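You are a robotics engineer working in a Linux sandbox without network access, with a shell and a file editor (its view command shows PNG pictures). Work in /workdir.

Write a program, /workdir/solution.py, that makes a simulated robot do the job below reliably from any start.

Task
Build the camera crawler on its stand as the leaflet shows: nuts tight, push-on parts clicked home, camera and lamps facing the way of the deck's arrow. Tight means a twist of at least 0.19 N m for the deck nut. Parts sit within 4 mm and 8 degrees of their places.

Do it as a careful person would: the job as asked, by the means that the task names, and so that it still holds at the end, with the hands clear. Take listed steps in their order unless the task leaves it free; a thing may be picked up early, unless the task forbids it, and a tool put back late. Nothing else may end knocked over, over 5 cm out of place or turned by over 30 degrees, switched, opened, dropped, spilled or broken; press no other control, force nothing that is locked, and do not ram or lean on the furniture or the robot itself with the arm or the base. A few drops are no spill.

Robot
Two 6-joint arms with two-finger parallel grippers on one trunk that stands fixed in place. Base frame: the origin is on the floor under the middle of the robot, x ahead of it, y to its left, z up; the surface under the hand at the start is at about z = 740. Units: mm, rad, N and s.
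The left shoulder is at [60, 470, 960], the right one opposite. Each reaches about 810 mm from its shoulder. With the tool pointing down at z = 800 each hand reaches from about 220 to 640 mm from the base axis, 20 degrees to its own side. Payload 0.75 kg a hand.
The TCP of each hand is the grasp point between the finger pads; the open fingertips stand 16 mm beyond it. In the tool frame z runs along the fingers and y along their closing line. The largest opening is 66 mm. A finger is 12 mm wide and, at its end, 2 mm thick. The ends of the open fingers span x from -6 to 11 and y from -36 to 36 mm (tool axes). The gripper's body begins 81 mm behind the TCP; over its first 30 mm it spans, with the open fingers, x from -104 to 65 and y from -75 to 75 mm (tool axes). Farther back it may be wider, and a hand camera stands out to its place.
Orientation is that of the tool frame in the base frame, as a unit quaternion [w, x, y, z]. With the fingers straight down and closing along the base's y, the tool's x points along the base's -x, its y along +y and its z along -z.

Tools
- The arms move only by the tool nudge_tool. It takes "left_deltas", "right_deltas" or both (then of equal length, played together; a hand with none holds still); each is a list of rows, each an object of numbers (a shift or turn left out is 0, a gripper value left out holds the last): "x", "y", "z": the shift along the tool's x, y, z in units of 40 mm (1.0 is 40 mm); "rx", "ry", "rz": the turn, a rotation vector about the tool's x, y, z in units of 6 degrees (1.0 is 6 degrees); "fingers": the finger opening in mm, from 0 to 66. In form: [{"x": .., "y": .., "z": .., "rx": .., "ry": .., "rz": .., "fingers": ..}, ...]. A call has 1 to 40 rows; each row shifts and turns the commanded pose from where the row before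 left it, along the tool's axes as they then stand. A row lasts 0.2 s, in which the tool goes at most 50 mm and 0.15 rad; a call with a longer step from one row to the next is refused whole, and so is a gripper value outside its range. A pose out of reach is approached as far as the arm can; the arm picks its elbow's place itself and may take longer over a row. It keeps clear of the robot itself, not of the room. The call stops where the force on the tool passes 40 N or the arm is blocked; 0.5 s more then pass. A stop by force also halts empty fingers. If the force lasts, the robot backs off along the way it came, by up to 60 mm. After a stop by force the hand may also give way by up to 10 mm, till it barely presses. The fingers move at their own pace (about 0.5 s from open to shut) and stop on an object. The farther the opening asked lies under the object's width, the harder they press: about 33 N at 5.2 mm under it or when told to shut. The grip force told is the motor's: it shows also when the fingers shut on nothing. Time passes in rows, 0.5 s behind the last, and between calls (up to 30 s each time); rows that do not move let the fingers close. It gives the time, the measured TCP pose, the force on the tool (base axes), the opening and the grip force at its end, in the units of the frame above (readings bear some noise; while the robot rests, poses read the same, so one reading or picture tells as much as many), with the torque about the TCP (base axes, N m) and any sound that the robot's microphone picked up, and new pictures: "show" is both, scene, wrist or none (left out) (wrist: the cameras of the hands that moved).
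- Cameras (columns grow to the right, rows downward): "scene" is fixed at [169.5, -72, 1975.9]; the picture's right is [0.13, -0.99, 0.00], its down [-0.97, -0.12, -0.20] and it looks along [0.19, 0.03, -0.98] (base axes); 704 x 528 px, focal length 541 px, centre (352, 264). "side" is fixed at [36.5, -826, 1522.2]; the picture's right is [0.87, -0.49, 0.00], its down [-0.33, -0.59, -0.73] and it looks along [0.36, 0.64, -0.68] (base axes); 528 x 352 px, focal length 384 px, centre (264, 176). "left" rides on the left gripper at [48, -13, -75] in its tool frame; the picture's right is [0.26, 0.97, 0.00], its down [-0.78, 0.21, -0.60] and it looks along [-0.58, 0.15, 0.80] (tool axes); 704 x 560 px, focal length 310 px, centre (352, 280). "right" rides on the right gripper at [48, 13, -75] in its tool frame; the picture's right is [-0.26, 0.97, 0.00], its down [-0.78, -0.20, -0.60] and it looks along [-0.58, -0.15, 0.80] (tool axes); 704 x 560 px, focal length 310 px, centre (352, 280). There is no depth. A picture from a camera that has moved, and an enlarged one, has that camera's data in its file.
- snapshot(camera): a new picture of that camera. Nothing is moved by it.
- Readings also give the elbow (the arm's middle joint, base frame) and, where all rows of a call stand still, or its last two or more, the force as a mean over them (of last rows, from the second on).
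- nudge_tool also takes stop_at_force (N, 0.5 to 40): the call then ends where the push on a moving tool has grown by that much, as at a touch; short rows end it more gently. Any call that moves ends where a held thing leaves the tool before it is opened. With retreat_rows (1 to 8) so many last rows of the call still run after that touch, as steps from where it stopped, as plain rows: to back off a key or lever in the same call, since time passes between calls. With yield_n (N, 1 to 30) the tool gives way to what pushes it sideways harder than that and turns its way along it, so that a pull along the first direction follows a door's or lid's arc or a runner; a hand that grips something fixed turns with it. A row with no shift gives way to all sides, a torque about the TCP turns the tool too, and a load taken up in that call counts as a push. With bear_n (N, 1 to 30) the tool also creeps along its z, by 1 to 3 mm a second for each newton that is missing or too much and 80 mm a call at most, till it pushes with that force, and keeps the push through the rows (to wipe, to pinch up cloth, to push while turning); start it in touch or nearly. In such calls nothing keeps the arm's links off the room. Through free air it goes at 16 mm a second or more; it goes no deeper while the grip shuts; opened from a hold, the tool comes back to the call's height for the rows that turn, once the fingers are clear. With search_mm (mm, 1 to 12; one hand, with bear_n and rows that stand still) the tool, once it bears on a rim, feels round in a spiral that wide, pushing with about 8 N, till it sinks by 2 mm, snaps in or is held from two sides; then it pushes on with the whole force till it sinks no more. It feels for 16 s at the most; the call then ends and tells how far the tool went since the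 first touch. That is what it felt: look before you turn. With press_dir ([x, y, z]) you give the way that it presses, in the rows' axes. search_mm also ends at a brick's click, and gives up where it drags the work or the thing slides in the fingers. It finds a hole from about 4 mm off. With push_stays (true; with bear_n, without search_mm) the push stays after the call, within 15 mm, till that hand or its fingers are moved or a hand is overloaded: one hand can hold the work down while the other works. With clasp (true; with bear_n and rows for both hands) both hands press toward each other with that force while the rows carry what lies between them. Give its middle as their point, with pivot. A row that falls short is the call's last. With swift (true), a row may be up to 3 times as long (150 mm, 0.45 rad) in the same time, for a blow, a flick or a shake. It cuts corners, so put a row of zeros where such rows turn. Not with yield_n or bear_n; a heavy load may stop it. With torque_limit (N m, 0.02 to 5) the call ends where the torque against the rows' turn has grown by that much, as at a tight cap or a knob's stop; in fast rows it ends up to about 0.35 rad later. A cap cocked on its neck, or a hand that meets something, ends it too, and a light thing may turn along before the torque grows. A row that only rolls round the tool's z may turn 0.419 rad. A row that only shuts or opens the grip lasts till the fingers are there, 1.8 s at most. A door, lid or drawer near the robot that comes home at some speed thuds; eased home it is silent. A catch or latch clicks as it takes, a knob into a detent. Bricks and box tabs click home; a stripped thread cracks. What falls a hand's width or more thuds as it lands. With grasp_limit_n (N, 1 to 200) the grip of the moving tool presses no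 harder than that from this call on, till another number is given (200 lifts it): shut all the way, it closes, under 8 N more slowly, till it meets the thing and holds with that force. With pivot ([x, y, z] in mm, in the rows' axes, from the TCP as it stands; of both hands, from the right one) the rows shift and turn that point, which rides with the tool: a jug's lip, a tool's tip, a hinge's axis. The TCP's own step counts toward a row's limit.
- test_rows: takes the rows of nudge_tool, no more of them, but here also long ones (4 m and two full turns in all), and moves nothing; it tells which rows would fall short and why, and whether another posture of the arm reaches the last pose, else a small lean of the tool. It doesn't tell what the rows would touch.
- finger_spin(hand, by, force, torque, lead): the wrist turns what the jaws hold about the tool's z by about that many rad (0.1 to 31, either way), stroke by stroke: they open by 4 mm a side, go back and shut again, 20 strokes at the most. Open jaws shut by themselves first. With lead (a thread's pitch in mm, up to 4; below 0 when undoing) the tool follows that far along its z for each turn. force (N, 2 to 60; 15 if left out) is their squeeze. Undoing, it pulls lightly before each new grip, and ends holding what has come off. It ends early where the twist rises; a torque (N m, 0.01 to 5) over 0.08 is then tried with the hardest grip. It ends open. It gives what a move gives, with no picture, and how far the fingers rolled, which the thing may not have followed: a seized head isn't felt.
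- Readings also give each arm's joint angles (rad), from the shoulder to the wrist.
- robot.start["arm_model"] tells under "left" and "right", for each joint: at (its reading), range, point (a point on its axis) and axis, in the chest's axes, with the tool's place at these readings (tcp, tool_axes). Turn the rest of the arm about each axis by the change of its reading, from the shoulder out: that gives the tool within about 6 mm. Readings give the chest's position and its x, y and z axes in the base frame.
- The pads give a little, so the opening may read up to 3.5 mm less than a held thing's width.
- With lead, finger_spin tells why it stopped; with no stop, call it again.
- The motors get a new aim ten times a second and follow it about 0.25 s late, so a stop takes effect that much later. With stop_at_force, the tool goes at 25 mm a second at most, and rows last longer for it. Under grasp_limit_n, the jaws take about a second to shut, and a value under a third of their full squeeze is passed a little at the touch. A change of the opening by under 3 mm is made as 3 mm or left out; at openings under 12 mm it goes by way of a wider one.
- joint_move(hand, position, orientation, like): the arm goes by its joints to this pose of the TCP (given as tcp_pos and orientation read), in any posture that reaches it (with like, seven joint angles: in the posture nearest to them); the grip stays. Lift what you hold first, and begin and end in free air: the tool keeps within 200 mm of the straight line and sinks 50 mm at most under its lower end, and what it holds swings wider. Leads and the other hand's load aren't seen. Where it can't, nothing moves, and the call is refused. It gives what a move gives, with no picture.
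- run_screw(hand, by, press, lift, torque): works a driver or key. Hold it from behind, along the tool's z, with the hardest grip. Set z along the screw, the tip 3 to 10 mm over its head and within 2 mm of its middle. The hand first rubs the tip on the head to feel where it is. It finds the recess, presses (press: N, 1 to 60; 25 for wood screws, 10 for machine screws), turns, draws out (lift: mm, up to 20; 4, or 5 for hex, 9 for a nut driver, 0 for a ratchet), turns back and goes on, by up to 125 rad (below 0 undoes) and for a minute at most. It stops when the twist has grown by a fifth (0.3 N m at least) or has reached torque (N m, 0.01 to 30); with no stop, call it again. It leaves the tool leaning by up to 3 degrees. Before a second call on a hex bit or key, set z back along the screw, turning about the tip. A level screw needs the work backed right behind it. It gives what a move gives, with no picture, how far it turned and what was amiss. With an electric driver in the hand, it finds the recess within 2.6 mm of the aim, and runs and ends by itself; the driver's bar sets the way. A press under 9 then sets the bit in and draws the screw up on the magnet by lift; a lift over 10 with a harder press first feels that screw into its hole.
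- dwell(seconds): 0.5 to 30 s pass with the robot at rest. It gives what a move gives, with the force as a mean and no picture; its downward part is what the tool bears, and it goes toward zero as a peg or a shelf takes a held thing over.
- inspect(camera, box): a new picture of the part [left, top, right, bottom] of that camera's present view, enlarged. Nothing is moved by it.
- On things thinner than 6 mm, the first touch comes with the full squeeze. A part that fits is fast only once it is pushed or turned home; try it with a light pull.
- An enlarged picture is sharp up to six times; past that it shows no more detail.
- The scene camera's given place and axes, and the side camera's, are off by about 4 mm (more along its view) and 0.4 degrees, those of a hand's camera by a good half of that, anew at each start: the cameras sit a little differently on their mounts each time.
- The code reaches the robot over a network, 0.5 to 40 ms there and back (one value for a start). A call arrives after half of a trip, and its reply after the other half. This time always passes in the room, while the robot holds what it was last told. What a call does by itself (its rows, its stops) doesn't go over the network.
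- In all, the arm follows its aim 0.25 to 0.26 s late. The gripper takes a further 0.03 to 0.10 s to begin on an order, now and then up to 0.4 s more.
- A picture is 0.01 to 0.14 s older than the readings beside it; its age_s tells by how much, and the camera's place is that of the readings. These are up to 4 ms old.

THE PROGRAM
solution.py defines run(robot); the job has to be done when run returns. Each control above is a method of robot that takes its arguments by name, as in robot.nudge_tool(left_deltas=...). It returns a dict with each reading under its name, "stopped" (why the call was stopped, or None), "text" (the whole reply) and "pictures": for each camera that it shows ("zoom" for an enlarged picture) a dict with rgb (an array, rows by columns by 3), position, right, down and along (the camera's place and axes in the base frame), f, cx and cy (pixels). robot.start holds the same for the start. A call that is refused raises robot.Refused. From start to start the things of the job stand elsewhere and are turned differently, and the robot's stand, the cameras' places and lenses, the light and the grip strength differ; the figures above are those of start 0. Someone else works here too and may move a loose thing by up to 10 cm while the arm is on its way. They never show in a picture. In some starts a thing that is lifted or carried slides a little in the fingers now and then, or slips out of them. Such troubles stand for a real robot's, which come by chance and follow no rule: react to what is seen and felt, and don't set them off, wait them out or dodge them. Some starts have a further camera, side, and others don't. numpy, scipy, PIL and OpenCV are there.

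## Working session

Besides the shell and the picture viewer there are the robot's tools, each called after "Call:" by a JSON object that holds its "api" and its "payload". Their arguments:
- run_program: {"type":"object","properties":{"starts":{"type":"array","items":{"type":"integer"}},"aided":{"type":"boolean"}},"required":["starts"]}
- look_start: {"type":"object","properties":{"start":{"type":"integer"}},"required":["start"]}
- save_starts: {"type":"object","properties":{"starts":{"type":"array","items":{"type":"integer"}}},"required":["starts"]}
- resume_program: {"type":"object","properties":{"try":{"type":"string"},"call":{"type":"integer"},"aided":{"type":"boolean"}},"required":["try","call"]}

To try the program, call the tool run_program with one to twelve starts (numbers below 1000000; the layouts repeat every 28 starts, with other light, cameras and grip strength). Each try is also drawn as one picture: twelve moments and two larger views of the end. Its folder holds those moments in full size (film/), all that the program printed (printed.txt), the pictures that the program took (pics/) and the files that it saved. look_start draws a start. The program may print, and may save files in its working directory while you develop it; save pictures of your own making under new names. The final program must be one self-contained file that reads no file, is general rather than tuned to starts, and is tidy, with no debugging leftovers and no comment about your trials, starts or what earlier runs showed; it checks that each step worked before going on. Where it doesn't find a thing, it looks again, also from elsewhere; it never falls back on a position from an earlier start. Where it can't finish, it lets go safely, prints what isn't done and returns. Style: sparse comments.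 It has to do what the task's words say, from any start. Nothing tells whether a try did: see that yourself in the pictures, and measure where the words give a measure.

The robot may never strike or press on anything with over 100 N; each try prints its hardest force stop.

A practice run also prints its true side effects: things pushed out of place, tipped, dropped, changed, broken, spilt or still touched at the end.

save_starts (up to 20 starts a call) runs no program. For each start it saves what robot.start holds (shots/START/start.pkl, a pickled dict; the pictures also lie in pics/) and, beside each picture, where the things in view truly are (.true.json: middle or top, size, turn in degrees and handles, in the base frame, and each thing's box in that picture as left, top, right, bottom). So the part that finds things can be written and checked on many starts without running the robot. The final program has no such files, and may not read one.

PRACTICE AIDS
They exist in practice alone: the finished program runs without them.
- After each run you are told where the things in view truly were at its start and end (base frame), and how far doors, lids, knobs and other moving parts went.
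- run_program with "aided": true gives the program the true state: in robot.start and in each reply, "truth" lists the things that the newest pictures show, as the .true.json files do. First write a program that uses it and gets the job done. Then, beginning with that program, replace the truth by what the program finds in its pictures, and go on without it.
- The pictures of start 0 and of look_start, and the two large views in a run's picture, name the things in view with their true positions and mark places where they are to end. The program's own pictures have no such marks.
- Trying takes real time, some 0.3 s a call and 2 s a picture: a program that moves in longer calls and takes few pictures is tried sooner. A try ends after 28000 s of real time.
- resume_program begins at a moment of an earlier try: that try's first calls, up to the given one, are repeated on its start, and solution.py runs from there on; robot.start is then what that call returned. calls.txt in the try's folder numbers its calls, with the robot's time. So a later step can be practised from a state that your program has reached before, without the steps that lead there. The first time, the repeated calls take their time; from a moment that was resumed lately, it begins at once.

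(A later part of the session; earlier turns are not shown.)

```bash
cd /workdir/dev && cat p8_job.py
```

```text
# ---------------------------------------------------------------- the job

TIGHT = 0.27
PATIENCE = 8
MOST_GIVE = np.array([0.125, 0.04, 0.06, 0.1, 0.06, 0.05])
PECKS = [r * np.array([np.cos(a), np.sin(a)]) for r, n in ((0, 2), (1.4, 5), (2.8, 8)) for a in np.arange(n) * 2 * np.pi / n]
CUBE = np.array(list(itertools.product(BOTH, repeat=3)), float)


def levelled(T, height=0.0):
    return frame((*T[:2, 3], TABLE + height)) @ turn(EZ, heading(T))


def viewpoints(arm, terrain, point, distances):
    """Tool poses with the point in good view of the hand's camera, and their costs."""
    out = point - shoulder(arm.side)
    poses = np.array([frame(point, rot(EZ * np.arctan2(out[1], out[0]))) @ turn(EY, 180 - tilt) @ turn(EX, lean) @ S
                      @ shift(0.24 * d - 48, 0, 75 - 0.97 * d)
                      for tilt in range(-15, 76, 15) for lean in (-20, 0, 20) for S in spins(45) for d in distances])
    room = terrain.room(spread_out(poses, np.vstack([finger_points(WIDEST)[::4], BODY])), 18)
    costs = np.where(room > 25, strain(arm, poses), np.inf)
    return poses[np.isfinite(costs)], costs[np.isfinite(costs)]


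def pinched(hand, T, mm, degrees):
    """Information on a held thing's pose T, known so well about the pads in the hand's axes."""
    A = np.kron(np.eye(2), hand[:3, :3].T) @ np.block([[np.eye(3), -skew(apply(hand, PAD) - T[:3, 3])], [np.zeros((3, 3)), np.eye(3)]])
    return A.T @ spread(mm, degrees) @ A


def fit_seated(view, seat):
    """Fit a part that is on its seat or part of the way in, in the seat's frame."""
    fits = []
    for height in np.linspace(0, seat.depth, 4):
        tilts = [turn(axis, a) for axis in (EX, EY) for a in (-12, 12) if 0 < height < seat.depth]
        prior = spread((1.2, 1.2, 4), (5, 5, 2) if height else 2)
        fits += [seek(view, seat.shape, shift(z=height) @ S, prior, view.hidden, 3) for S in [np.eye(4)] + tilts]
        if fits[0].score > 0.6:
            break
    fits = [f._replace(score=f.score * (f.count > 15)) for f in fits]
    return max(fits, key=lambda f: f.score * (1.1 if f is fits[0] else 1))


class Eyes(Bench):
    """Keeps the bench's picture of the table up to date."""

    def __init__(self, robot):
        super().__init__([Arm(robot, side) for side in SIDES])
        self.robot, self.scene_error, self.ghosts = robot, np.eye(4), []

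    def park(self, arm):
        if arm.miss(parked(arm.side)) > 40:
            arm.follow(clear_path(arm, Terrain(self.things(arm.load)), parked(arm.side), arm.opening))

    def travel(self, arm, T, opening=None):
        for other in self.arms:
            if other is not arm:
                self.park(other)
        arm.anchor()
        arm.follow(clear_path(arm, Terrain(self.things(arm.load)), T, opening or 0), opening=opening)
        arm.sag = arm.bias

    def enlarged(self, camera, whole, zoom):
        """The camera's view of the table, put together from enlarged pictures."""
        uv = whole.pixels(np.array([(x, y, TABLE) for x, y in grid(range(240, 801, 20), range(-620, 861, 20))]))
        uv, size, tiles = uv[((uv > 0) & (uv < whole.size)).all(1)], whole.size / zoom, []
        lo, hi = uv.min(0), np.maximum(uv.max(0), uv.min(0) + size)
        for corner in grid(*(np.linspace(a, b - s, int(np.ceil((b - a) / s))) for a, b, s in zip(lo, hi, size))):
            corner = np.minimum(corner, whole.size - size)
            if ((uv > corner) & (uv < corner + size)).all(1).sum() > 10:
                box = [float(x) for x in np.r_[corner, corner + size]]
                tiles.append(View.of(self.robot.inspect(camera=camera, box=box)["pictures"]["zoom"]))
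        view = mosaic(whole, tiles)
        view.hidden = whole.hidden
        return view

    def overview(self):
        for arm in self.arms:
            self.park(arm)
        picture = self.robot.snapshot(camera="scene")["pictures"]["scene"]
        view = self.enlarged("scene", View.of(picture, white_balance(View.of(picture))), 3)
        view.T = view.T @ self.scene_error
        return view

    def close_views(self):
        """Views from the hands, down on the places where things were last missed and then on the rest of the table."""
        spots = [np.array([x, y, TABLE]) for y in (-150, 150, -450, 450, 700) for x in (380, 600)]
        for point in [ghost.middle for ghost in self.ghosts[:-3:-1]] + spots:
            choices = []
            for arm in self.arms:
                poses, costs = viewpoints(arm, Terrain(self.things()), point, (260, 320))
                costs = costs - 12 * unit((poses @ arm.mount)[:, :3, 3] - point)[:, 2] + 5 * (poses @ arm.mount)[:, 2, 2]
                choices += [(cost, arm, pose) for cost, pose in zip(costs, poses)]
            if choices:
                _, arm, pose = min(choices, key=lambda c: c[0])
                self.travel(arm, pose, WIDEST)
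                yield self.enlarged(arm.side, arm.picture(), 2)

    def around(self, view, thing):
        near = [t for t in self.things(thing) if t.kind not in FIXTURES
                and norm(t.middle - thing.middle) < t.shape.reach + thing.shape.reach + 80]
        return [(t.shape, t.T) for t in near] + view.hidden

    def stays(self, view, thing):
        found = seek(view, thing.shape, thing.T, spread(3, 2), self.around(view, thing), 4)
        trace("fit", "stays", view, thing, found)  #D
        perched = thing.on_stand is None and thing.middle[2] > TABLE + 70
        least = {NUT: 0.5, STAND: 0.3}.get(thing.kind, 0.35) - 0.08 * perched
        leeway = 10 if found.score > 0.55 and thing in self.parts else 6
        return found.score > least and norm(gap(found.T, thing.T) * (1, 1, 1, 40, 40, 40)) < leeway

    def search(self, view, ghosts=()):
        """Look in the view for all that is missing."""
        finder = Finder(view, self.things(), ghosts)
        for again in (False, True):
            for kind in KINDS:
                for thing in finder.find(kind, self.missing(kind)) if self.missing(kind) > 0 else ():
                    thing.vote(view, self.around(view, thing), self.terrain_under(thing))
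                    self.loose.append(thing)
            if again or not self.seats:
                break
            finder.reopen()
        trace("survey", view, self)  #D
        return finder

    def follow_crawler(self, view):
        """Find the crawler again, if it was moved."""
        base = [s for s in self.seats if s.filled and s.kind in (CHASSIS, DECK)][-1]
        if not self.stays(view, base):
            riders = [t for t in self.things(base) if t.on_stand is not None]

            def tried(T, turns):
                others = [(t.shape, T @ inv(base.T) @ t.T) for t in riders]
                return seek(view.shrunk(2), base.shape, T, spread((30, 30, 0.3), (0.2, 0.2, 15)), others, 22, turns)

            rough = max((tried(shift(x, y) @ base.T, (0, -10, 10)) for x, y in grid(*[range(-90, 91, 30)] * 2)), key=lambda f: f.score)
            found = tried(rough.T, (0,))
            trace("fit", "crawler", view, base, found)  #D
            if found.score > 0.35 and found.score > 1.2 * tried(base.T, (0,)).score:
                self.move_crawler(found.T @ inv(base.on_stand))

    def survey(self):
        """Find with the scene camera whatever is not where it was; gives its view."""
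        view, building = self.overview(), any(s.filled for s in self.seats)
        if building:
            self.follow_crawler(view)
        self.loose = [t for t in self.loose if t.kind in FIXTURES or t.kind is STAND and building or self.stays(view, t)]
        if self.missing(STAND):
            self.station, self.seats, self.tow = None, [], None
        finder = self.search(view, self.ghosts[-4:])
        if self.ground is None:
            self.ground = finder.ground()
        return view

    def look_about(self, kinds):
        """Look from the hands for things of these kinds, as long as any are missing."""
        views = self.close_views()
        while any(map(self.missing, kinds)) and (view := next(views, None)):
            self.search(view)

    def calibrate(self, scene):
        """Look at the large things from many sides and work out how the arms and cameras truly stand."""
        big = [t for t in self.loose if t.kind in (STAND, RACK, BOARD, CHASSIS, DECK)]
        flat = [t for t in big if t.kind in (STAND, RACK, BOARD)]
        prior, eye = spread(25, 6), scene.T

        def sight(arm, view, thing, mm):
            view.T = arm.camera(view.joints) if arm else eye
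            view.hidden = [(finger_shape(WIDEST), view.T @ inv(arm.mount))] if arm else []
            small = view.shrunk(thing.shape.reach / 200 / view.grain(thing.middle))
            found = seek(small, thing.shape, thing.T, prior, self.around(view, thing), mm, *[(-5, 0, 5), (-15, 0, 15)] * (mm > 20))
            trace("fit", "calib", view, thing, found)  #D
            return [sighting(arm, view, thing, found, prior)] if found.score > 0.3 and found.count > 60 else []

        overhead, sightings, shots = [s for t in big for s in sight(None, scene, t, 4)], [], []
        for arm in self.arms:
            own = sorted((t for t in big if t.kind is not STAND), key=lambda t: -SIDES[arm.side] * t.middle[1])
            own = [t for t in own if t.kind is not BOARD and (t.kind is RACK) == (arm.side == "right")] or own[:1]
            taken, views = [], []
            for n, target in enumerate([self.stand, own[0], own[-1]] * 4):
                for distance in (90, 150, 260, 400)[n < 6:]:
                    poses, costs = viewpoints(arm, Terrain(self.things()), target.middle, np.add((0, 50), distance + 0.7 * target.shape.reach))
                    if len(poses) > 12:
                        break
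                if len(poses):
                    q = arm.inverse(poses) * (1, 1, 1, 1, 1, 0.5)
                    i = np.argmax(np.min([np.linalg.norm(q - p, axis=1) for p in taken] or [0 * costs], 0) - 0.5 * costs)
                    taken.append(q[i])
                    self.travel(arm, poses[i], WIDEST)
                    views.append(arm.picture())
            gains = [g for g in map(white_balance, views) if (g != 1).any()]
            arm.gains = np.median(gains, axis=0) if gains else arm.gains
            views = [view.tinted(arm.gains) for view in views]
            arm.find_fingers(views)
            for n, view in enumerate(views):
                seen = [t for t in big if view.shows(t.middle, 40) and view.grain(t.middle) < 2]
                shots += [(arm, view, t) for t in seen]
                sightings += [s for t in seen for s in sight(arm, view, t, 40 if n < 3 else 15)]
                if n in (2, 5, len(views) - 1):
                    calibrate(self.arms, overhead + sightings, flat)
        sightings = [s for shot in shots for s in sight(*shot, 5)]
        for arm in self.arms:
            if sum(s.arm is arm for s in sightings) < 4:
                raise Trouble(f"the {arm.side} hand's camera could not be calibrated")
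        self.scene_error = calibrate(self.arms, overhead + sightings, flat)
        for thing in self.loose:
            if thing not in big:
                thing.T = settled(thing.kind, eye @ self.scene_error @ inv(eye) @ thing.T, self.terrain_of_fixtures(), eye[:3, 3])

    def picture(self, arm, thing, mm):
        if arm.load:
            arm.load.T = arm.pose @ arm.hold
        return arm.picture((apply(thing.T, thing.shape.corners.reshape(-1, 1, 3)) + CUBE * mm).reshape(-1, 3))

    def look(self, arm, thing, mm=12):
        """Measure a loose thing with the hand's camera; tells whether it is there."""
        view = self.picture(arm, thing, mm + 4)
        others, terrain = self.around(view, thing), self.terrain_under(thing)
        poses = [thing.T] + [thing.T @ shift(z=25) @ turn(EX, 180)] * (thing.kind is NUT)
        found = max((fit_lying(view, thing.kind, T, terrain, others, mm) for T in poses), key=lambda f: f.score)
        if thing.kind is BAR and found.score < 0.62 and thing.T[2, 2] > 0.7:
            view, upright = self.picture(arm, thing, 60), levelled(thing.T, thing.T[2, 3] - TABLE)
            leaning = max((seek(view, thing.shape, upright @ turn(EX, a), spread((4, 4, 2), 5), self.around(view, thing), 6)
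                           for a in range(-42, 43, 6)), key=lambda f: f.score)
            found = max(found, leaning, key=lambda f: f.score * min(f.count, 130))
        if found.score < 0.52 and thing.kind not in (STAND, CHASSIS, DECK):
            view = self.picture(arm, thing, 30)
            others = self.around(view, thing)
            other = fit_anyhow(view, thing.kind, thing.T, terrain, others)
            trace("fit", "anyhow", view, thing, other)  #D
            if other.score > 0.5 and worth(other) > 1.35 * worth(found) + 0.3:
                apart, T = min(((norm(gap(thing.kind.twin_near(T, thing.T), thing.T) * (1, 1, 1, 50, 50, 50)), T)
                                for T in lookalikes(thing.kind, other.T)), key=lambda pair: pair[0])
                found, thing.votes = other._replace(T=T), thing.votes * (apart < 25)
        trace("fit", "look", view, thing, found)  #D
        if found.score < {STAND: 0.22, NUT: 0.43}.get(thing.kind, 0.3) or found.count < 15:
            return False
        thing.T = found.T
        thing.vote(view, others, terrain)
        return True

    def make_sure(self, arm, thing):
        """Look from other sides until it is plain where the thing's label or lens is."""
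        for _ in range(2):
            if thing.sure:
                break
            poses, costs = viewpoints(arm, Terrain(self.things()), thing.middle, (170, 230, 300))
            if not len(poses):
                break
            sights = unit((poses @ arm.mount)[:, :3, 3] - thing.middle)
            rivals = np.array(lookalikes(thing.kind, thing.T))[np.argsort(-thing.votes)[:2]]
            facing = np.minimum(sights @ (rivals[:, :3, :3] @ MARKS[thing.kind].normal).T, 0.55).max(1)
            if facing.max() < 0.2:
                break
            self.travel(arm, poses[np.argmax(facing - 0.03 * costs)], WIDEST)
            self.look(arm, thing, 6)

    def look_in_hand(self, arm, mm, pivots=(0,)):
        """Measure how the thing sits in the fingers; if it looks amiss, search farther."""
        def search(mm, degrees, pivots, slides=((0, 0),), depths=(0,)):
            others, fits = self.around(view, thing), []
            plenty = 0.75 * outline(view, thing.shape, view.hand @ arm.hold, others).weight.sum() + 1
            for hold, a, (x, z) in itertools.product(holds, pivots, slides):
                T = view.hand @ frame(PAD + (x, 0, z)) @ turn(EY, a) @ frame(-PAD) @ hold
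                f = seek(view, thing.shape, T, pinched(view.hand, T, (mm, 1 if len(depths) > 1 else 0.4, mm), degrees), others, mm, depths=depths)
                fits.append((f._replace(score=f.score * min(1, f.count / plenty)), 1 - 0.002 * abs(a) - 0.07 * (hold is not arm.hold)))
            return max(fits, key=lambda f: f[0].score * f[1])[0]
< truncated lines 270-692 >
...AR: None, NUT: None, LAMP: None}.get(seat.kind, 7)]
        arm.snapped, self.target = False, seat
        for aside in ((0, 0), (0, 0), (2, 0), (-2, 0), (0, 2), (0, -2))[:3 if seat.kind in (BAR, LAMP) else None]:
            self.aim_at(arm, seat, goal)
            trace("relative", arm.load, seat)  #D
            if not any(peck(aside + off) for off in pecks) and len(pecks) < len(PECKS):
                arm.feel(12, 4)
                tell("felt")  #D
            self.look_in_hand(arm, 3, (0, -7, 7, -15, 15))
            tell("seen")  #D
            wide, high = (3.4, 3.8) if seat.kind is RECEIVER else (4.5, max(floor + 2.5, seat.depth - 5))
            inside = norm(place()[:2]) < wide and (2.2 if seat.kind is NUT else -np.inf) < place()[2] < high
            if inside and seat.push_on and not arm.snapped:
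                arm.press(25, arm.hold[:3, 3], apply(goal(-5), arm.hold[:3, 3])[2])
                inside = place()[2] < 4
            if inside or arm.snapped:
                break
            self.back_out(arm, seat.depth + 12 - place()[2])
        else:
            raise Trouble(f"the {seat.kind.name} does not go on")
        part = arm.load
        self.let_go(arm)
        self.loose.remove(part)
        seat.filled, seat.fast, self.target = True, arm.snapped, None

    def back_out(self, arm, height):
        arm.line(shift(z=height) @ arm.pose)
        arm.line(raised(arm, arm.pose, 20))

    def handiest(self, tools, opening, extra=0):
        """The arm and the one of these tool poses that suit each other best."""
        terrain, options = Terrain(self.things()), []
        for arm in self.arms:
            costs = strain(arm, tools, 12) + (arm.miss(parked(arm.side)) < 40) + extra
            options += [(cost + crowding(terrain, tool, opening), arm, tool) for cost, tool in zip(costs, tools) if np.isfinite(cost)]
        cost, arm, tool = min(options, key=lambda o: o[0], default=(np.inf, None, None))
        if not np.isfinite(cost):
            raise Trouble("neither hand can get there")
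        return arm, tool

    def pat(self, seat, off):
        """Press the part down with the fingertips; off is its pose over the seat. Tells whether they got down to its top's place."""
        opening, poses = PRESSES[seat.kind]
        top = apply(poses[0], TIP)
        lift = max(apply(seat.T @ off, seat.shape.skin)[:, 2].max() - apply(seat.T, seat.shape.skin)[:, 2].max(), 0) + 8
        arm, tool = self.handiest(shift(z=lift) @ (seat.T @ seat.kind.twins[:24 if seat.kind in (NUT, ANTENNA) else 1, None] @ poses).reshape(-1, 4, 4), opening)
        self.travel(arm, raised(arm, tool, 25), opening)
        arm.reach(tool, 1.0, 3, TIP)
        arm.snapped = False
        arm.press(25 if seat.push_on else 5, TIP, apply(seat.T, top)[2] - (5 if seat.push_on else 1.5))
        over = apply(inv(seat.T) @ arm.pose, TIP)[2] - top[2]
        trace("say", "pat", over)  #D
        self.withdraw(arm)
        seat.fast = seat.fast or arm.snapped
        return abs(over) < 2.5

    def level_crawler(self):
        """A push on its end can leave the light crawler ridden up on the stand's tabs: draw it off them and down. Tells whether it had to."""
        stack = [s for s in self.seats if s.filled and s.kind in (CHASSIS, DECK, CAMERA)]
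        if not stack or self.covered and not stack[1].done:
            return False
        seat, handle = stack[self.covered], stack[-1]
        width = handle.kind.widths[0]
        opening = min(width + 18, WIDEST)
        for attempt in range(4):
            off = self.look_at_seat(seat, [])
            if off is None or angle(off[:3, 2], EZ) < 3.5:
                return attempt > 0
            lying = seat.T @ off
            arm, pose = self.vantage(self.station, [])
            if arm and self.covered:
                self.travel(arm, pose, WIDEST)
                self.look_at_crawler(arm, self.station, 15)
            arm, tool = self.handiest(handle.T @ handle.kind.grips[handle.kind.widths == width], opening)
            hold = inv(seat.T) @ tool
            self.travel(arm, self.over(arm, lying @ hold, 40), WIDEST)
            if not self.covered:
                self.look_at_crawler(arm, self.station, 3)
            view = self.picture(arm, seat, 15)
            found = seek(view, seat.shape, lying, spread(4, 3), self.around(view, seat), 6)
            trace("fit", "tilted", view, seat, found, gap(lying, found.T))  #D
            lying = found.T if found.score > 0.35 else lying
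            off = inv(seat.T) @ lying
            trace("say", "ridden", mmdeg(gap(np.eye(4), off)))  #D
            past = -(2.5 + 2 * attempt) * unit(off[:3, 3] * (1, 1, 0) + off[:3, 2] * (30, -30, 0))
            self.pinch(arm, handle, lying @ hold, opening, width)
            for way in (frame(past + (off[2, 3] + 3) * EZ, off[:3, :3]), frame(past)):
                arm.line(seat.T @ way @ hold, free=False)
            arm.grip(opening)
            self.withdraw(arm)
            self.doubt()
        raise Trouble("the crawler does not lie level on the stand")

    def stroke(self, arm, drags):
        """Turn the pinched nut as far as the wrist goes, by small steps once its twist grows beyond the drags of free turning.
        Gives the most twist that it has stood, and the hand's places while it turned freely."""
        places, rises, origin = [arm.pose[:3, 3]], [], None
        while arm.q[5] < 2.65 and arm.width > 20:
            near = origin is not None
            twist = arm.roll(0.05 if near else min(1.38, 2.75 - arm.q[5]), torque_limit=0.4 if near else 0.12)
            rises.append(twist - np.median(drags or [min(twist, 0.15)]))
            trace("say", "roll", arm.q[5], twist, rises[-1], arm.width, arm.pose[:3, 3] - places[0], arm.reply["stopped"] is not None)  #D
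            if rises[-1] > TIGHT:
                return rises[-1], places
            if near and norm((arm.pose[:3, 3] - origin)[:2]) > 1.6:
                return np.mean(sorted(rises)[-3:]), places
            if max(rises[-2:]) > 0.08 or arm.reply["stopped"]:
                origin = origin if near else arm.pose[:3, 3]
            else:
                origin = None
                drags.append(twist)
                places.append(arm.pose[:3, 3])
        return 0.0, places

    def tighten(self, seat):
        """Screw the nut down stroke by stroke, till it is tight or the fingers keep slipping on it at twist enough."""
        tools = shift(z=6) @ seat.T @ np.array(spins(90)) @ shift(z=18 + PAD[2]) @ turn(EY, 180)
        arm, tool = self.handiest(tools, 34)
        centre, drags, twists = tool[:3, 3].copy(), [], [0.0]
        self.travel(arm, raised(arm, tool, 45), 34)
        try:
            for stroke in range(13):
                start = arm.solve(frame(centre - min(0.86 * stroke, 6) * EZ, tool[:3, :3]))
                start[5] = -2.75
                arm.follow([np.r_[arm.q[:5], start[5]]])
                if not stroke:
                    arm.reach(raised(arm, arm.forward(start), 22), 1.0, 2, PAD * EZ)
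                arm.reach(arm.forward(start), 0.7, 3, PAD * EZ)
                arm.grip(0)
                if not 20 < arm.width < 27:
                    raise Trouble("the nut is not between the fingers")
                twist, places = self.stroke(arm, drags)
                twists = sorted(twists + [twist])
                seat.threaded |= twist > 0.12
                if twists[-1] > TIGHT or twists[-2] > TIGHT - 0.06:
                    seat.fast = True
                    return
                if len(places) == 5:
                    centre[:2] = np.mean(places, 0)[:2]
                arm.follow([arm.q], free=False)
                arm.grip(34)
        finally:
            arm.follow([arm.q], free=False)
            arm.grip(34)
            self.withdraw(arm)

    def finish(self, seat):
        """See that the part on this seat is home and fast; else it is loose again."""
        off, sights, down = None, [], 0
        for attempt in range(4):
            if not seat.fast:
                off = self.look_at_seat(seat, sights)
            trace("truth", seat)  #D
            home = off is not None and seat.holds(off, 6 if down else 2.5)
            if seat.fast or home and seat.kind is not NUT and down >= 3 * seat.push_on:
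                seat.done = True
                return
            if not attempt and self.level_crawler():
                return
            if off is None or attempt == 3 or seat.astray(off):
                break
            if seat.kind is NUT and off[2, 3] < 9:
                self.tighten(seat)
            else:
                down += self.pat(seat, off)
            trace("checkpoint", self)  #D
        if seat.threaded:
            raise Trouble("a deck nut can't be made tight")
        seat.filled = False
        if off is None:
            self.ghosts.append(Thing(seat.kind, shift(z=100) @ seat.T))
        else:
            self.loose.append(Thing(seat.kind, seat.T @ off))
        raise Trouble(f"the {seat.kind.name} is not home")

    def look_on_seats(self, kind):
        for seat in self.empty_seats(kind):
            if (off := self.look_at_seat(seat, [])) is not None:
                return self.loose.append(Thing(kind, seat.T @ off))
        raise Missing(f"a {kind.name} can't be found")

    def fit_next(self, kind):
        self.look_about([kind])
        pairs = self.pairs(kind, self.things())
        if not pairs:
            return self.look_on_seats(kind)
        part, seat, route = min(pairs, key=lambda pair: not self.in_the_way(pair[0], 0))
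        if cost_of(route) > RELAY and self.unblock(part):
            return
        route = self.take(part, lambda: self.routes([part], [seat], self.things())[0][0])
        if route.relays:
            self.lay(route.pick.arm, route.put.part)
        else:
            self.insert(route.pick.arm, seat, inv(seat.entry) @ route.put.part)

    def advance(self):
        """Do the next thing that is due."""
        if not self.calibrated:
            return self.set_up()
        self.reserve = RESERVE * (self.station is None or bool(self.tow) or not self.laid_out)
        if self.reserve:
            return self.place_stand()
        seat = next(s for s in self.seats if not s.done)
        waiting = [s for s in self.seats if s.filled and not s.done]
        strays = [t for t in self.parts if t.kind is not seat.kind and self.in_the_way(t, 0)]
        if waiting:
            self.finish(waiting[0])
        elif not strays or not self.put_aside(strays[0], self.empty_seats(strays[0].kind)):
            self.fit_next(seat.kind)

    def place_for(self, arm):
        """Where the held thing can be laid down as it is held; best where it came from."""
        thing, terrain = arm.load, Terrain(self.things(arm.load))
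        places = free_places(self.arms, thing.kind, Terrain(self.things(thing) + self.seats), self.ground)
        usable = lookup(self.ground, arm.pick.part[:3, 3]) and not self.in_the_way(Thing(thing.kind, arm.pick.part), 0)
        back = lookalikes(thing.kind, arm.pick.part) if usable else []
        parts = np.concatenate([np.reshape(back, (-1, 4, 4)), (np.reshape(places, (-1, 1, 4, 4)) @ thing.kind.twins).reshape(-1, 4, 4)])
        tools = parts @ inv(arm.hold)
        costs = strain(arm, tools, 30) + 3 * (np.arange(len(parts)) >= len(back))
        for i in np.argsort(costs)[:np.isfinite(costs).sum()]:
            if crowding(terrain, tools[i], arm.width + 8) < 4:
                return parts[i]
        T = arm.pick.tool @ arm.hold
        return shift(z=-terrain.room(apply(T, thing.shape.skin))) @ T

    def empty_hands(self):
        """Put down what is held and get the hands clear."""
        for arm in self.arms:
            if arm.load and not arm.holding:
                self.loose.remove(arm.load)
                arm.load.T, thing, arm.load = arm.pose @ arm.hold, arm.load, None
                if self.target and norm((thing.middle - self.target.middle)[:2]) < 20:
                    self.target.filled = True
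            if arm.load:
                with suppress(Trouble):
                    arm.line(raised(arm, arm.pose, 30))
                self.look_in_hand(arm, 6)
                self.lay(arm, self.place_for(arm))
            elif arm.miss(parked(arm.side)) > 40:
                arm.grip(min(arm.width + 8, WIDEST))
                with suppress(Trouble):
                    self.withdraw(arm)
        self.target = None

    def doubt(self):
        """Have the parts that merely lie on their seats, and aren't covered, looked at again."""
        for seat in self.seats:
            if seat.kind in (BUMPER, BAR) or seat.kind in (WHEEL, BATTERY) and not self.covered:
                seat.done = False

    def build(self):
        failures, most, troubled, checked = 0, 0, False, False
        for _ in range(160):
            done = sum(s.done for s in self.seats)
            if done > most:
                failures, most = 0, done
            if self.seats and done == len(self.seats):
                if checked:
                    return
                checked = True
                self.doubt()
            try:
                if troubled:
                    self.empty_hands()
                    self.survey()
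                    self.level_crawler()
                troubled, self.last_hold = False, None
                self.advance()
                trace("checkpoint", self)  #D
            except (Trouble, ValueError, self.robot.Refused) as trouble:
                trace("trouble", trouble)  #D
                failures, troubled = failures + (3 if isinstance(trouble, Missing) else 1), True
                if failures > PATIENCE:
                    raise
                if self.last_hold:
                    self.shunned[self.last_hold[0]][self.last_hold[1]] += 3
                if failures % 4 == 3:
                    self.doubt()
        raise Trouble("it takes too many steps")

    def stand_down(self):
        """Put down what is held, if need be just where it was taken from, and park the arms."""
        with suppress(Trouble, ValueError, self.robot.Refused):
            self.empty_hands()
        for arm in self.arms:
            with suppress(Trouble, ValueError, self.robot.Refused):
                if arm.load:
                    self.travel(arm, raised(arm, arm.pick.tool, 60))
                    arm.line(shift(z=-Terrain(self.things(arm.load)).room(apply(arm.pose @ arm.hold, arm.load.shape.skin))) @ arm.pose)
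                    self.let_go(arm)
                self.park(arm)


def run(robot):
    job = Job(robot)
    try:
        job.build()
    except (Trouble, ValueError, robot.Refused) as trouble:
        print(f"Stopped: {trouble}.")
    finally:
        job.stand_down()
        undone = [seat.kind.name for seat in job.seats if not seat.done] if job.seats else ["everything"]
        print(f"Not done: {', '.join(undone)}." if undone else "The crawler is built.")
```

```bash
cd /workdir/dev && sed -n 268,500p p8_job.py
```

```text
                fits.append((f._replace(score=f.score * min(1, f.count / plenty)), 1 - 0.002 * abs(a) - 0.07 * (hold is not arm.hold)))
            return max(fits, key=lambda f: f[0].score * f[1])[0]

        thing, pivots = arm.load, (0,) if arm.load.kind is NUT else pivots
        holds, slide = [arm.hold], arm.slide * (thing.kind is BAR and arm.slide > 8)
        if thing.kind is BAR:
            holds += [inv(BAR.grips[arm.pick.grip])] * bool(slide)
            holds += [arm.hold @ shift(z=92) @ turn(EX, a) @ shift(z=-92) for a in (-2.5, 2.5) if len(pivots) > 1]
        view = self.picture(arm, thing, mm + 4 + max(pivots) * DEG * thing.shape.reach + slide)
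        loosely = 2 if thing.kind is LAMP and len(pivots) == 1 else 2 * mm
        found = search(mm, {NUT: 1.5, ANTENNA: loosely, BAR: loosely}.get(thing.kind, (1.2, loosely, 1.2)), pivots)
        trace("fit", "held", view, thing, found, gap(arm.hold, inv(view.hand) @ found.T))  #D
        enough = np.clip(0.7 * arm.plainness, 0.42, 0.49)
        if found.score < enough:
            view = self.picture(arm, thing, 12 + 0.6 * thing.shape.reach)
        slides = [s for s in grid(range(-36, 37, 18), (-18, 0, 18)) if norm(s) < thing.shape.reach]
        for farther in (((1.2, 18, 1.2), (0, -10, 10, -22, 22)), ((3, 10, 3), (0,), slides), ((8, 18, 8), range(-90, 91, 15), [(0, 0)], (0, -9, 9))):
            if found.score < enough:
                far = search(9, *farther)
                trace("fit", "heldfar", view, thing, far, gap(arm.hold, inv(view.hand) @ far.T))  #D
                found = far if far.score > max(1.25 * found.score, 0.36) else found
        if found.score > 0.25:
            thing.T, arm.plainness = found.T, found.score
            if not (thing.sure and thing.kind is WHEEL):
                thing.vote(view, self.around(view, thing))
            arm.hold = inv(view.hand) @ thing.T

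    def look_at_crawler(self, arm, base, mm):
        """Measure the crawler by this part of it. Gives how well that shows, over 1 if it is there; nan if too little is in view."""
        view = self.picture(arm, base, 15)
        view = view.shrunk(0.25 / view.grain(base.middle))
        others = self.around(view, self.stand if base is self.station else base)
        on_stand = np.eye(4) if base.on_stand is None else base.on_stand
        level, least = levelled(base.T, on_stand[2, 3]), {STAND: 0.25, CHASSIS: 0.42, DECK: 0.28}[base.kind]
        found = seek(view, base.shape, level, spread((mm, mm, 0.7), (0.2, 0.2, mm / 2)), others, mm)
        if found.count > 100 and found.score < least + 0.14:
            far = seek(view, base.shape, level, spread((15, 15, 0.7), (0.2, 0.2, 8)), others, 15, (0, -3, 3, -6, 6))
            found = far if far.score > 1.1 * found.score else found
        trace("fit", "base", view, base, found, gap(level, found.T))  #D
        if found.count < (35 if found.score > 0.5 else 60 if found.score > least else 90):
            return np.nan
        if found.score > least:
            self.move_crawler(found.T @ inv(on_stand))
        return found.score / least

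    def shown(self, arm, tool, thing):
        """How much of the thing's outline the hand's camera would see from that pose."""
        view = View(arm.lens.rgb, arm.lens.f, *arm.lens.centre, tool @ arm.mount)
        view.hidden = [(finger_shape(round(arm.width if arm.load else WIDEST)), tool)]
        if arm.load:
            arm.load.T = tool @ arm.hold
        return outline(view, thing.shape, thing.T, self.around(view, self.stand if thing is self.station else thing)).weight.sum()

    def peeks(self, arm, base, hover):
        """Poses near the hover from which the base shows past the held part, the best first."""
        terrain = Terrain(self.things(arm.load))
        points = np.vstack([finger_points(round(arm.width)), BODY, apply(arm.hold, arm.load.shape.skin)])
        if self.shown(arm, hover, base) > 130:
            yield hover
        poses = [raised(arm, shift(x, y) @ hover, z) for step, z in ((55, 20), (85, 80)) for x, y in grid(*[step * np.arange(-2, 3)] * 2)]
        poses = [T for T in poses if terrain.room(apply(T, points), 18) > 15 and np.isfinite(strain(arm, T))]
        yield from sorted(poses, key=lambda T: 0.6 * norm(gap(T, hover)[:3]) + max(300 - T[0, 3], 0) - min(self.shown(arm, T, base), 220))[:2]

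    def vantage(self, thing, taken):
        """The arm and pose with the best slanting view of the thing; its line of sight joins those that were taken."""
        terrain, choices = Terrain(self.things()), []
        for arm in self.arms:
            poses, costs = viewpoints(arm, terrain, thing.middle, np.add((110, 160, 260), thing.shape.reach))
            eyes = poses @ arm.mount
            sights = unit(eyes[:, :3, 3] - thing.middle)
            costs = 0.5 * costs + 12 * (sights[:, 2] - 0.75) ** 2 + np.linalg.norm(eyes[:, :3, 3] - thing.middle, axis=1) / 100
            costs += np.linalg.norm(poses[:, :3, 3] - arm.pose[:3, 3], axis=1) / 200 + sum(4 * (sights @ s > 0.85) for s in taken)
            for _ in range(min(6, len(costs))):
                i = costs.argmin()
                choices.append((costs[i] - 3 * np.log(self.shown(arm, poses[i], thing) + 1), arm, poses[i], sights[i]))
                costs += 3 * (sights @ sights[i] > 0.93)
        if not choices:
            return None, None
        _, arm, pose, sight = min(choices, key=lambda c: c[0])
        taken.append(sight)
        return arm, pose

    def look_at_seat(self, seat, sights):
        """How the part lies over this seat, seen from other sides than the sights so far; None if it isn't there."""
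        def agreement(T):
            return np.mean([seek(view, seat.shape, T, spread(1.5, 3), view.hidden, 3).score for view in views])

        views, offs, there, best = [], [], False, (0, None)
        base = next((s for s in self.seats if s.kind is DECK and s.done), seat.base)
        for _ in range(3):
            arm, pose = self.vantage(seat, sights)
            if not arm:
                break
            self.travel(arm, pose, WIDEST)
            there |= self.look_at_crawler(arm, base, 4) > 1
            view = self.picture(arm, seat, seat.depth + 12 * len(views))
            view.T, view.hidden = inv(seat.T) @ view.T, [(shape, inv(seat.T) @ T) for shape, T in self.around(view, seat)]
            near = fit_seated(view, seat)
            trace("seated", view, seat, near)  #D
            if near.score > 0.5:
                return near.T
            far = seek(view, seat.shape, shift(z=seat.depth), spread(12, 12), view.hidden, 22, (0, -15, 15), (0, -15, 15))
            trace("seated", view, seat, far)  #D
            views, offs = views + [view], offs + [(near.T, 1), (far.T, 0.85)]
            best = max(((agreement(T) * trust, T) for T, trust in offs), key=lambda b: b[0])
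            trace("say", "agreement", best[0], mmdeg(gap(np.eye(4), best[1])))  #D
            if len(views) > 1 and best[0] > 0.42:
                return best[1]
        if not there and seat is not base:
            raise Trouble("the crawler is not where it was")
        return best[1] if best[0] > (0.23 if seat is base else 0.3) else None


class Job(Eyes):
    calibrated = laid_out = False
    target = last_hold = None

    def over(self, arm, tool, least, opening=WIDEST):
        """A pose well above the tool pose, with a good view of what is there."""
        tool = tool @ shift(z=-20)
        points = apply(tool, np.vstack([finger_points(opening), BODY]))
        return raised(arm, tool, max(least, 12 - Terrain(self.things(arm.load)).room(points, 6)))

    def approach(self, thing, plan):
        """Bring a hand over the thing and measure it, till the plan holds; gives the route and the tool's pose for the grip."""
        sights = []
        for attempt in range(6):
            route = plan()
            if route:
                arm, pose = route.pick.arm, self.over(route.pick.arm, route.pick.tool, 25 + thing.shape.reach / 2)
            elif len(sights) < 2:
                arm, pose = self.vantage(thing, sights)
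            else:
                break
            before = thing.T
            if arm:
                self.travel(arm, pose, WIDEST)
            if not arm or not self.look(arm, thing):
                self.loose.remove(thing)
                self.ghosts.append(thing)
                raise Trouble(f"the {thing.kind.name} is not where it was")
            step, apart = thing.T @ inv(before), norm(gap(before, thing.T) * (1, 1, 1, 50, 50, 50))
            if not thing.sure and (not attempt or apart > 25 and attempt < 3):
                self.make_sure(arm, thing)
            elif route and apart < 5 + 3 * max(attempt - 1, 0):
                part, tool = step @ route.pick.part, step @ route.pick.tool
                cost, opening = access(Terrain(self.things(thing)), thing.kind, route.pick.grip, part, tool)
                if np.isfinite(cost + strain(arm, tool)):
                    return route, route.pick._replace(part=part, tool=tool), opening
        if not route and not self.reserve:
            with suppress(Trouble):
                self.shove(thing)
        if not self.in_the_way(thing, 0):
            self.loose.remove(thing)
        raise Trouble(f"the {thing.kind.name} can't be got at")

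    def shove(self, thing):
        """Push a thing that offers no grip near its top, so that it topples or comes into the open."""
        terrain, skin = Terrain(self.things(thing)), apply(thing.T, thing.shape.skin)
        low, level = skin[:, 2].min(), max(skin[:, 2].max() - 15, skin[:, 2].min() + 4)
        ground, tools, costs = cv2.erode(self.ground, np.ones((61, 61))), [], []
        for S, lean in grid(spins(30), (0, -25, 25)) if low < TABLE + 35 else ():
            way = S[:3, 0]
            ahead = np.vstack([skin + d * way for d in (20, 40, 70)])
            start = np.r_[thing.middle[:2], level] + way * (((skin - thing.middle) @ way).min() - 15)
            tool = frame(start) @ S @ turn(EY, lean) @ turn(EX, 180) @ frame(-TIP)
            if np.isfinite(crowding(terrain, frame(55 * way) @ tool, 14)):
                tools.append(tool)
                costs.append(20 * np.mean((terrain.under(ahead, 3) > low + 3) | (lookup(ground, ahead) == 0)) + stretch(frame(ahead.mean(0))) / 25)
        arm, tool = self.handiest(np.reshape(tools, (-1, 4, 4)), 14, np.array(costs))
        self.travel(arm, raised(arm, tool, 45), 14)
        self.lower(arm, tool, EZ, (18, 8, 0))
        arm.line(frame(55 * unit(tool[:3, 0] * (1, 1, 0))) @ tool, free=False)
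        self.withdraw(arm)

    def lower(self, arm, tool, up, heights):
        """Go down toward the pose in stages, to stop early on meeting something."""
        for height in heights:
            lead, mm_per_newton = 0, (jacobian(arm.side, arm.q) @ arm.give(up, PAD))[:3] @ up
            for attempt in itertools.count():
                arm.line(frame(height * up) @ tool)
                short = (arm.pose[:3, 3] - tool[:3, 3]) @ up - height
                trace("lower", height, gap(frame(height * up) @ tool, arm.pose), (arm.force, arm.side, arm.joints.round(2), arm.pose[:3, 3].round(), (arm.bias * 1e3).round(), mm_per_newton)) if short > 3.5 else None  #D
                if short < 3.5:
                    break
                lead += short / 2
                if attempt == 3 or attempt and lead + short > 16 * mm_per_newton:
                    raise Trouble("the hand met something")

    def pinch(self, arm, thing, tool, opening, width):
        up = way_out(thing.kind, thing.T, tool)
        height = (arm.pose[:3, 3] - tool[:3, 3]) @ up
        arm.line(raised(arm, frame(30 * up) @ tool, max(height - 30, 0)), opening=opening)
        arm.reach(frame(30 * up) @ tool, 1.0, 3)
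        self.lower(arm, tool, up, (18, 8, 0))
        arm.reach(tool, 1.0, 1)
        arm.grip(0)
        trace("pinch", arm.width, width, gap(tool, arm.pose))  #D
        if not width - 4.5 < arm.width < width + 6:
            raise Trouble("the grip missed")

    def way_from_under(self, thing):
        """The shortest level shift that brings a thing on the table out from under the crawler."""
        crawler, skin = Terrain([s for s in self.seats if s.filled]), apply(thing.T, thing.shape.skin)
        if skin[:, 2].min() > TABLE + 14 or crawler.room(skin) > -20:
            return np.zeros(3)
        ways = sorted((np.array([x, y, 0.0]) for x, y in grid(*[range(-80, 81, 5)] * 2)), key=norm)
        return next((way for way in ways if crawler.room(skin + way, 4) > -4), ways[0])

    def take(self, thing, plan):
        route, pick, opening = self.approach(thing, plan)
        arm, kind = pick.arm, thing.kind
        self.last_hold = kind, pick.hold
        room = Terrain(self.things(thing)).room(apply(pick.tool, finger_points(opening)))
        tool = shift(z=-room * (kind in (ANTENNA, BAR) and room < 6)) @ pick.tool
        self.pinch(arm, thing, tool, opening, kind.widths[pick.grip])
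        hold = inv(tool) @ pick.part
        squared = frame(PAD, align((hold @ kind.grips[pick.grip])[:3, 1], EY)) @ frame(-PAD)
        arm.load, arm.pick, arm.hold, arm.plainness = thing, pick, squared @ hold, 0.7
        if (aside := self.way_from_under(thing)).any():
            tool = frame(aside + 3 * EZ) @ tool
            arm.line(tool, free=False)
        arm.line(frame(30 * way_up(tool)) @ tool)
        arm.line(raised(arm, arm.pose, 25))
        self.check_hold(arm, 4)
        if arm.width > kind.widths[pick.grip] + 3:
            raise Trouble(f"the {kind.name} is askew in the fingers")
        return route

    def check_hold(self, arm, mm):
        if not arm.holding:
            raise Trouble(f"the {arm.load.kind.name} slipped out")
        self.look_in_hand(arm, mm)
```

```bash
cd /workdir/dev && sed -n 500,694p p8_job.py
```

```text
        self.look_in_hand(arm, mm)
        if arm.swing > 1.2 or arm.slide > 15:
            raise Trouble(f"the {arm.load.kind.name} is not held as it was meant to be")

    def let_go(self, arm):
        thing, tool = arm.load, arm.pose
        thing.T = tool @ arm.hold
        opening = access(Terrain(self.things(thing)), thing.kind, arm.pick.grip, thing.T, tool, True)[1]
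        arm.grip(opening)
        arm.load = None
        self.withdraw(arm, way_out(thing.kind, thing.T, tool))

    def withdraw(self, arm, way=None):
        tool = arm.pose
        for height in (6, 30):
            arm.line(frame(height * (way_up(tool) if way is None else way)) @ tool)
        arm.line(raised(arm, arm.pose, 20))
        arm.anchor()

    def lay(self, arm, T):
        thing = arm.load
        self.travel(arm, raised(arm, T @ inv(arm.hold), 30))
        if not arm.holding:
            raise Trouble(f"the {thing.kind.name} slipped out")
        self.look_in_hand(arm, 3)

        def goal(height):
            return shift(z=height) @ T @ inv(arm.hold)

        try:
            self.lower(arm, goal(0), EZ, (18, 8))
        except Trouble:
            cv2.circle(self.ground, (T[:2, 3] - AREA_LO).astype(int)[::-1].tolist(), 45, 0, -1)
            raise
        arm.reach(goal(8), 1.5, 2)
        arm.line(goal(-0.5), free=False)
        self.let_go(arm)
        thing.T = T

    def drag(self):
        """Tow the stand to its station by one of its tabs."""
        stand, tab = self.stand, self.tow[0]
        before = stand.T
        leg = best_tow(self.arms, Terrain(self.things(stand)), self.stand_way(), tab)
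        if leg is None:
            self.station = self.tow = None
            raise Trouble("the stand can't be got at")
        arm, grip, path = leg
        self.travel(arm, self.over(arm, path[0], 60), WIDEST)
        if not self.look(arm, stand):
            raise Trouble("the stand is not where it was")
        hold, width = inv(before) @ path[0], STAND.widths[grip]
        self.pinch(arm, stand, stand.T @ hold, width + 22, width)
        with suppress(Trouble):
            self.haul(arm, hold, apply(path[-1], PAD)[:2])
        arm.bias = arm.sag
        arm.line(arm.pose, free=False)
        arm.grip(width + 22)
        arm.line(frame(25 * way_up(arm.pose)) @ arm.pose)
        self.travel(arm, self.over(arm, stand.T @ hold, 60), WIDEST)
        if not self.look(arm, stand):
            raise Trouble("the stand was lost from view")
        if norm(apply(stand.T, tab)[:2] - self.tow[1]) < 15:
            self.tow = None
            self.plan_for(STAND.twin_near(stand.T, self.station.T))
            astray = self.tows < 2 and self.snags()
        else:
            astray = norm(apply(stand.T, tab) - apply(path[-1], PAD)) > 20
        if astray:
            self.station = self.tow = None
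            self.tows += 1

    def haul(self, arm, hold, goal):
        """Draw the pinched tab to the goal, stride by stride, leaning as far ahead as the soft joints need."""
        stand, tab, width, gone = self.stand, self.tow[0], arm.width, []
        ahead = unit(np.r_[goal - apply(arm.pose, PAD)[:2], 0])
        arm.bias = arm.sag + arm.give(11 * ahead, PAD)
        while (goal - apply(arm.pose, PAD)[:2]) @ ahead[:2] > 4:
            before = arm.pose
            arm.bias = arm.sag + np.clip(arm.bias - arm.sag, -MOST_GIVE, MOST_GIVE)
            arm.line(towing_way(stand.T, tab, goal)[1] @ hold)
            gone.append((arm.pose - before)[:3, 3] @ ahead)
            trace("drag", gap(stand.T @ hold, arm.pose), arm.force, arm.width, gone[-1], ((arm.bias - arm.sag) * 1e3).round())  #D
            if arm.width < width - 4 or len(gone) > 5 and sum(gone[-4:]) < 5:
                raise Trouble("the stand does not follow")
            stand.T = towed(stand.T, tab, apply(arm.pose, PAD)[None, :2])[0]
            view, pin = arm.picture().shrunk(2), apply(stand.T, tab)
            found = max((fit([view], STAND.shape, stand.T, spread((6, 6, 0.5), (0.3, 0.3, 8)), self.around(view, stand),
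                             start=frame(pin) @ turn(EZ, a) @ frame(-pin) @ stand.T) for a in (0, -4, 4, -8, 8)), key=lambda f: f.score)
            trace("fit", "tow", view, stand, found)  #D
            if found.score > 0.25:
                stand.T = levelled(found.T)

    def set_up(self):
        view = self.survey()
        if self.missing(STAND) or self.missing(RACK) + self.missing(BOARD) > 1:
            raise Trouble("the stand and the kit can't be found")
        self.calibrate(view)
        self.calibrated = True

    def put_aside(self, part, seats, away_from=None):
        """Lay the part ready for one of the seats; tells whether there was a way."""
        for _ in range(7):
            if self.way_aside(part, seats, away_from) is None:
                break
            route = self.take(part, lambda: self.way_aside(part, seats, away_from))
            self.lay(route.pick.arm, route.put.part)
            trace("checkpoint", self)  #D
            if route.relays <= 1:
                return True
        return False

    def unblock(self, part):
        return any([self.put_aside(t, self.empty_seats(t.kind), part) for t in self.blockers(part)])

    def lay_out(self):
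        """Lay the misplaced parts ready; one that can't be got at may come free when the others are moved."""
        waiting = [(part, seat) for part, seat in self.misplaced() if not self.put_aside(part, [seat])]
        for part, seat in waiting:
            if not self.tow or self.in_the_way(part, 0):
                self.unblock(part)
            self.put_aside(part, [seat])

    def place_stand(self):
        if self.station is None:
            self.look_about(KINDS[3:])
            self.choose_station()
            self.laid_out = False
        elif not self.laid_out:
            self.lay_out()
            self.laid_out = True
        else:
            self.drag()
            self.laid_out = bool(self.tow)

    def aim_at(self, arm, seat, goal):
        """Bring the held part close over its seat and measure both; goal gives the tool's pose for a height."""
        seen = []
        for pose in self.peeks(arm, seat.base, self.over(arm, goal(seat.depth + 10), 25, round(arm.width))):
            self.travel(arm, pose)
            self.check_hold(arm, 4)
            seen.append(self.look_at_crawler(arm, seat.base, 6))
            if seen[-1] > 1:
                break
        else:
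            if not np.isnan(seen).all():
                raise Trouble("the crawler is not where it was")
        low = goal(HELD_ABOVE.get(seat.kind, 0) + 5)
        if arm.swing > 0.25 and not np.isfinite(strain(arm, low) + crowding(Terrain(self.things(arm.load)), low, arm.width)):
            raise Trouble(f"the {seat.kind.name} has swung in the fingers")
        self.travel(arm, raised(arm, goal(seat.depth + 10), 25))
        arm.reach(goal(seat.depth + 8), 1.0, 2)
        self.check_hold(arm, 2)
        if self.look_at_crawler(arm, seat.base, 2) < 0.55:
            raise Trouble("the crawler has moved")

    def insert(self, arm, seat, twin):
        """Put the held part on its seat, as far as it goes in the fingers, and let go."""
        def goal(height, aside=(0, 0)):
            return seat.T @ shift(*aside, height) @ twin @ inv(arm.hold)

        def place():
            return (inv(seat.T) @ arm.pose @ arm.hold)[:3, 3] - twin[:3, 3]

        def sink(aside):
            """Go down till the part stops; tells whether it has gone in."""
            while (level := place()[2]) > floor + 2:
                arm.trim(goal(max(min(level - step, seat.depth - step + 1), floor - 1), aside), foot(), 0.7, free=False)
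                tell("down")  #D
                if level - place()[2] < step / 3:
                    break
            return place()[2] < max(floor + 2, seat.depth - 4.5)

        def foot():
            return (arm.hold @ inv(twin))[:3, 3]

        def peck(aside):
            if place()[2] < seat.depth + 2.5:
                arm.trim(goal(seat.depth + 3.5, aside), foot(), 0.7, free=False)
            arm.reach(goal(seat.depth + 3.5, aside), 0.5, 3, foot())
            trace("hover", self, seat, twin)  #D
            tell("hover")  #D
            if sink(aside):
                return True
            if seat.kind is BAR:
                self.look_in_hand(arm, 2, (0, -2, 2))
            return False

        def tell(what):  #D
            trace("say", what, seat.kind.name, mmdeg(gap(seat.T @ twin, arm.pose @ arm.hold)), "F", arm.force, "w", arm.width, f"t {R.clock:.0f}")  #D

        floor, step = 10 * (seat.kind is BUMPER), 3.5 if seat.kind in (BUMPER, WHEEL) else 4.5
        pecks = PECKS[:{RECEIVER: 1, BUMPER: None, BAR: None, NUT: None, LAMP: None}.get(seat.kind, 7)]
        arm.snapped, self.target = False, seat
        for aside in ((0, 0), (0, 0), (2, 0), (-2, 0), (0, 2), (0, -2))[:3 if seat.kind in (BAR, LAMP) else None]:
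```

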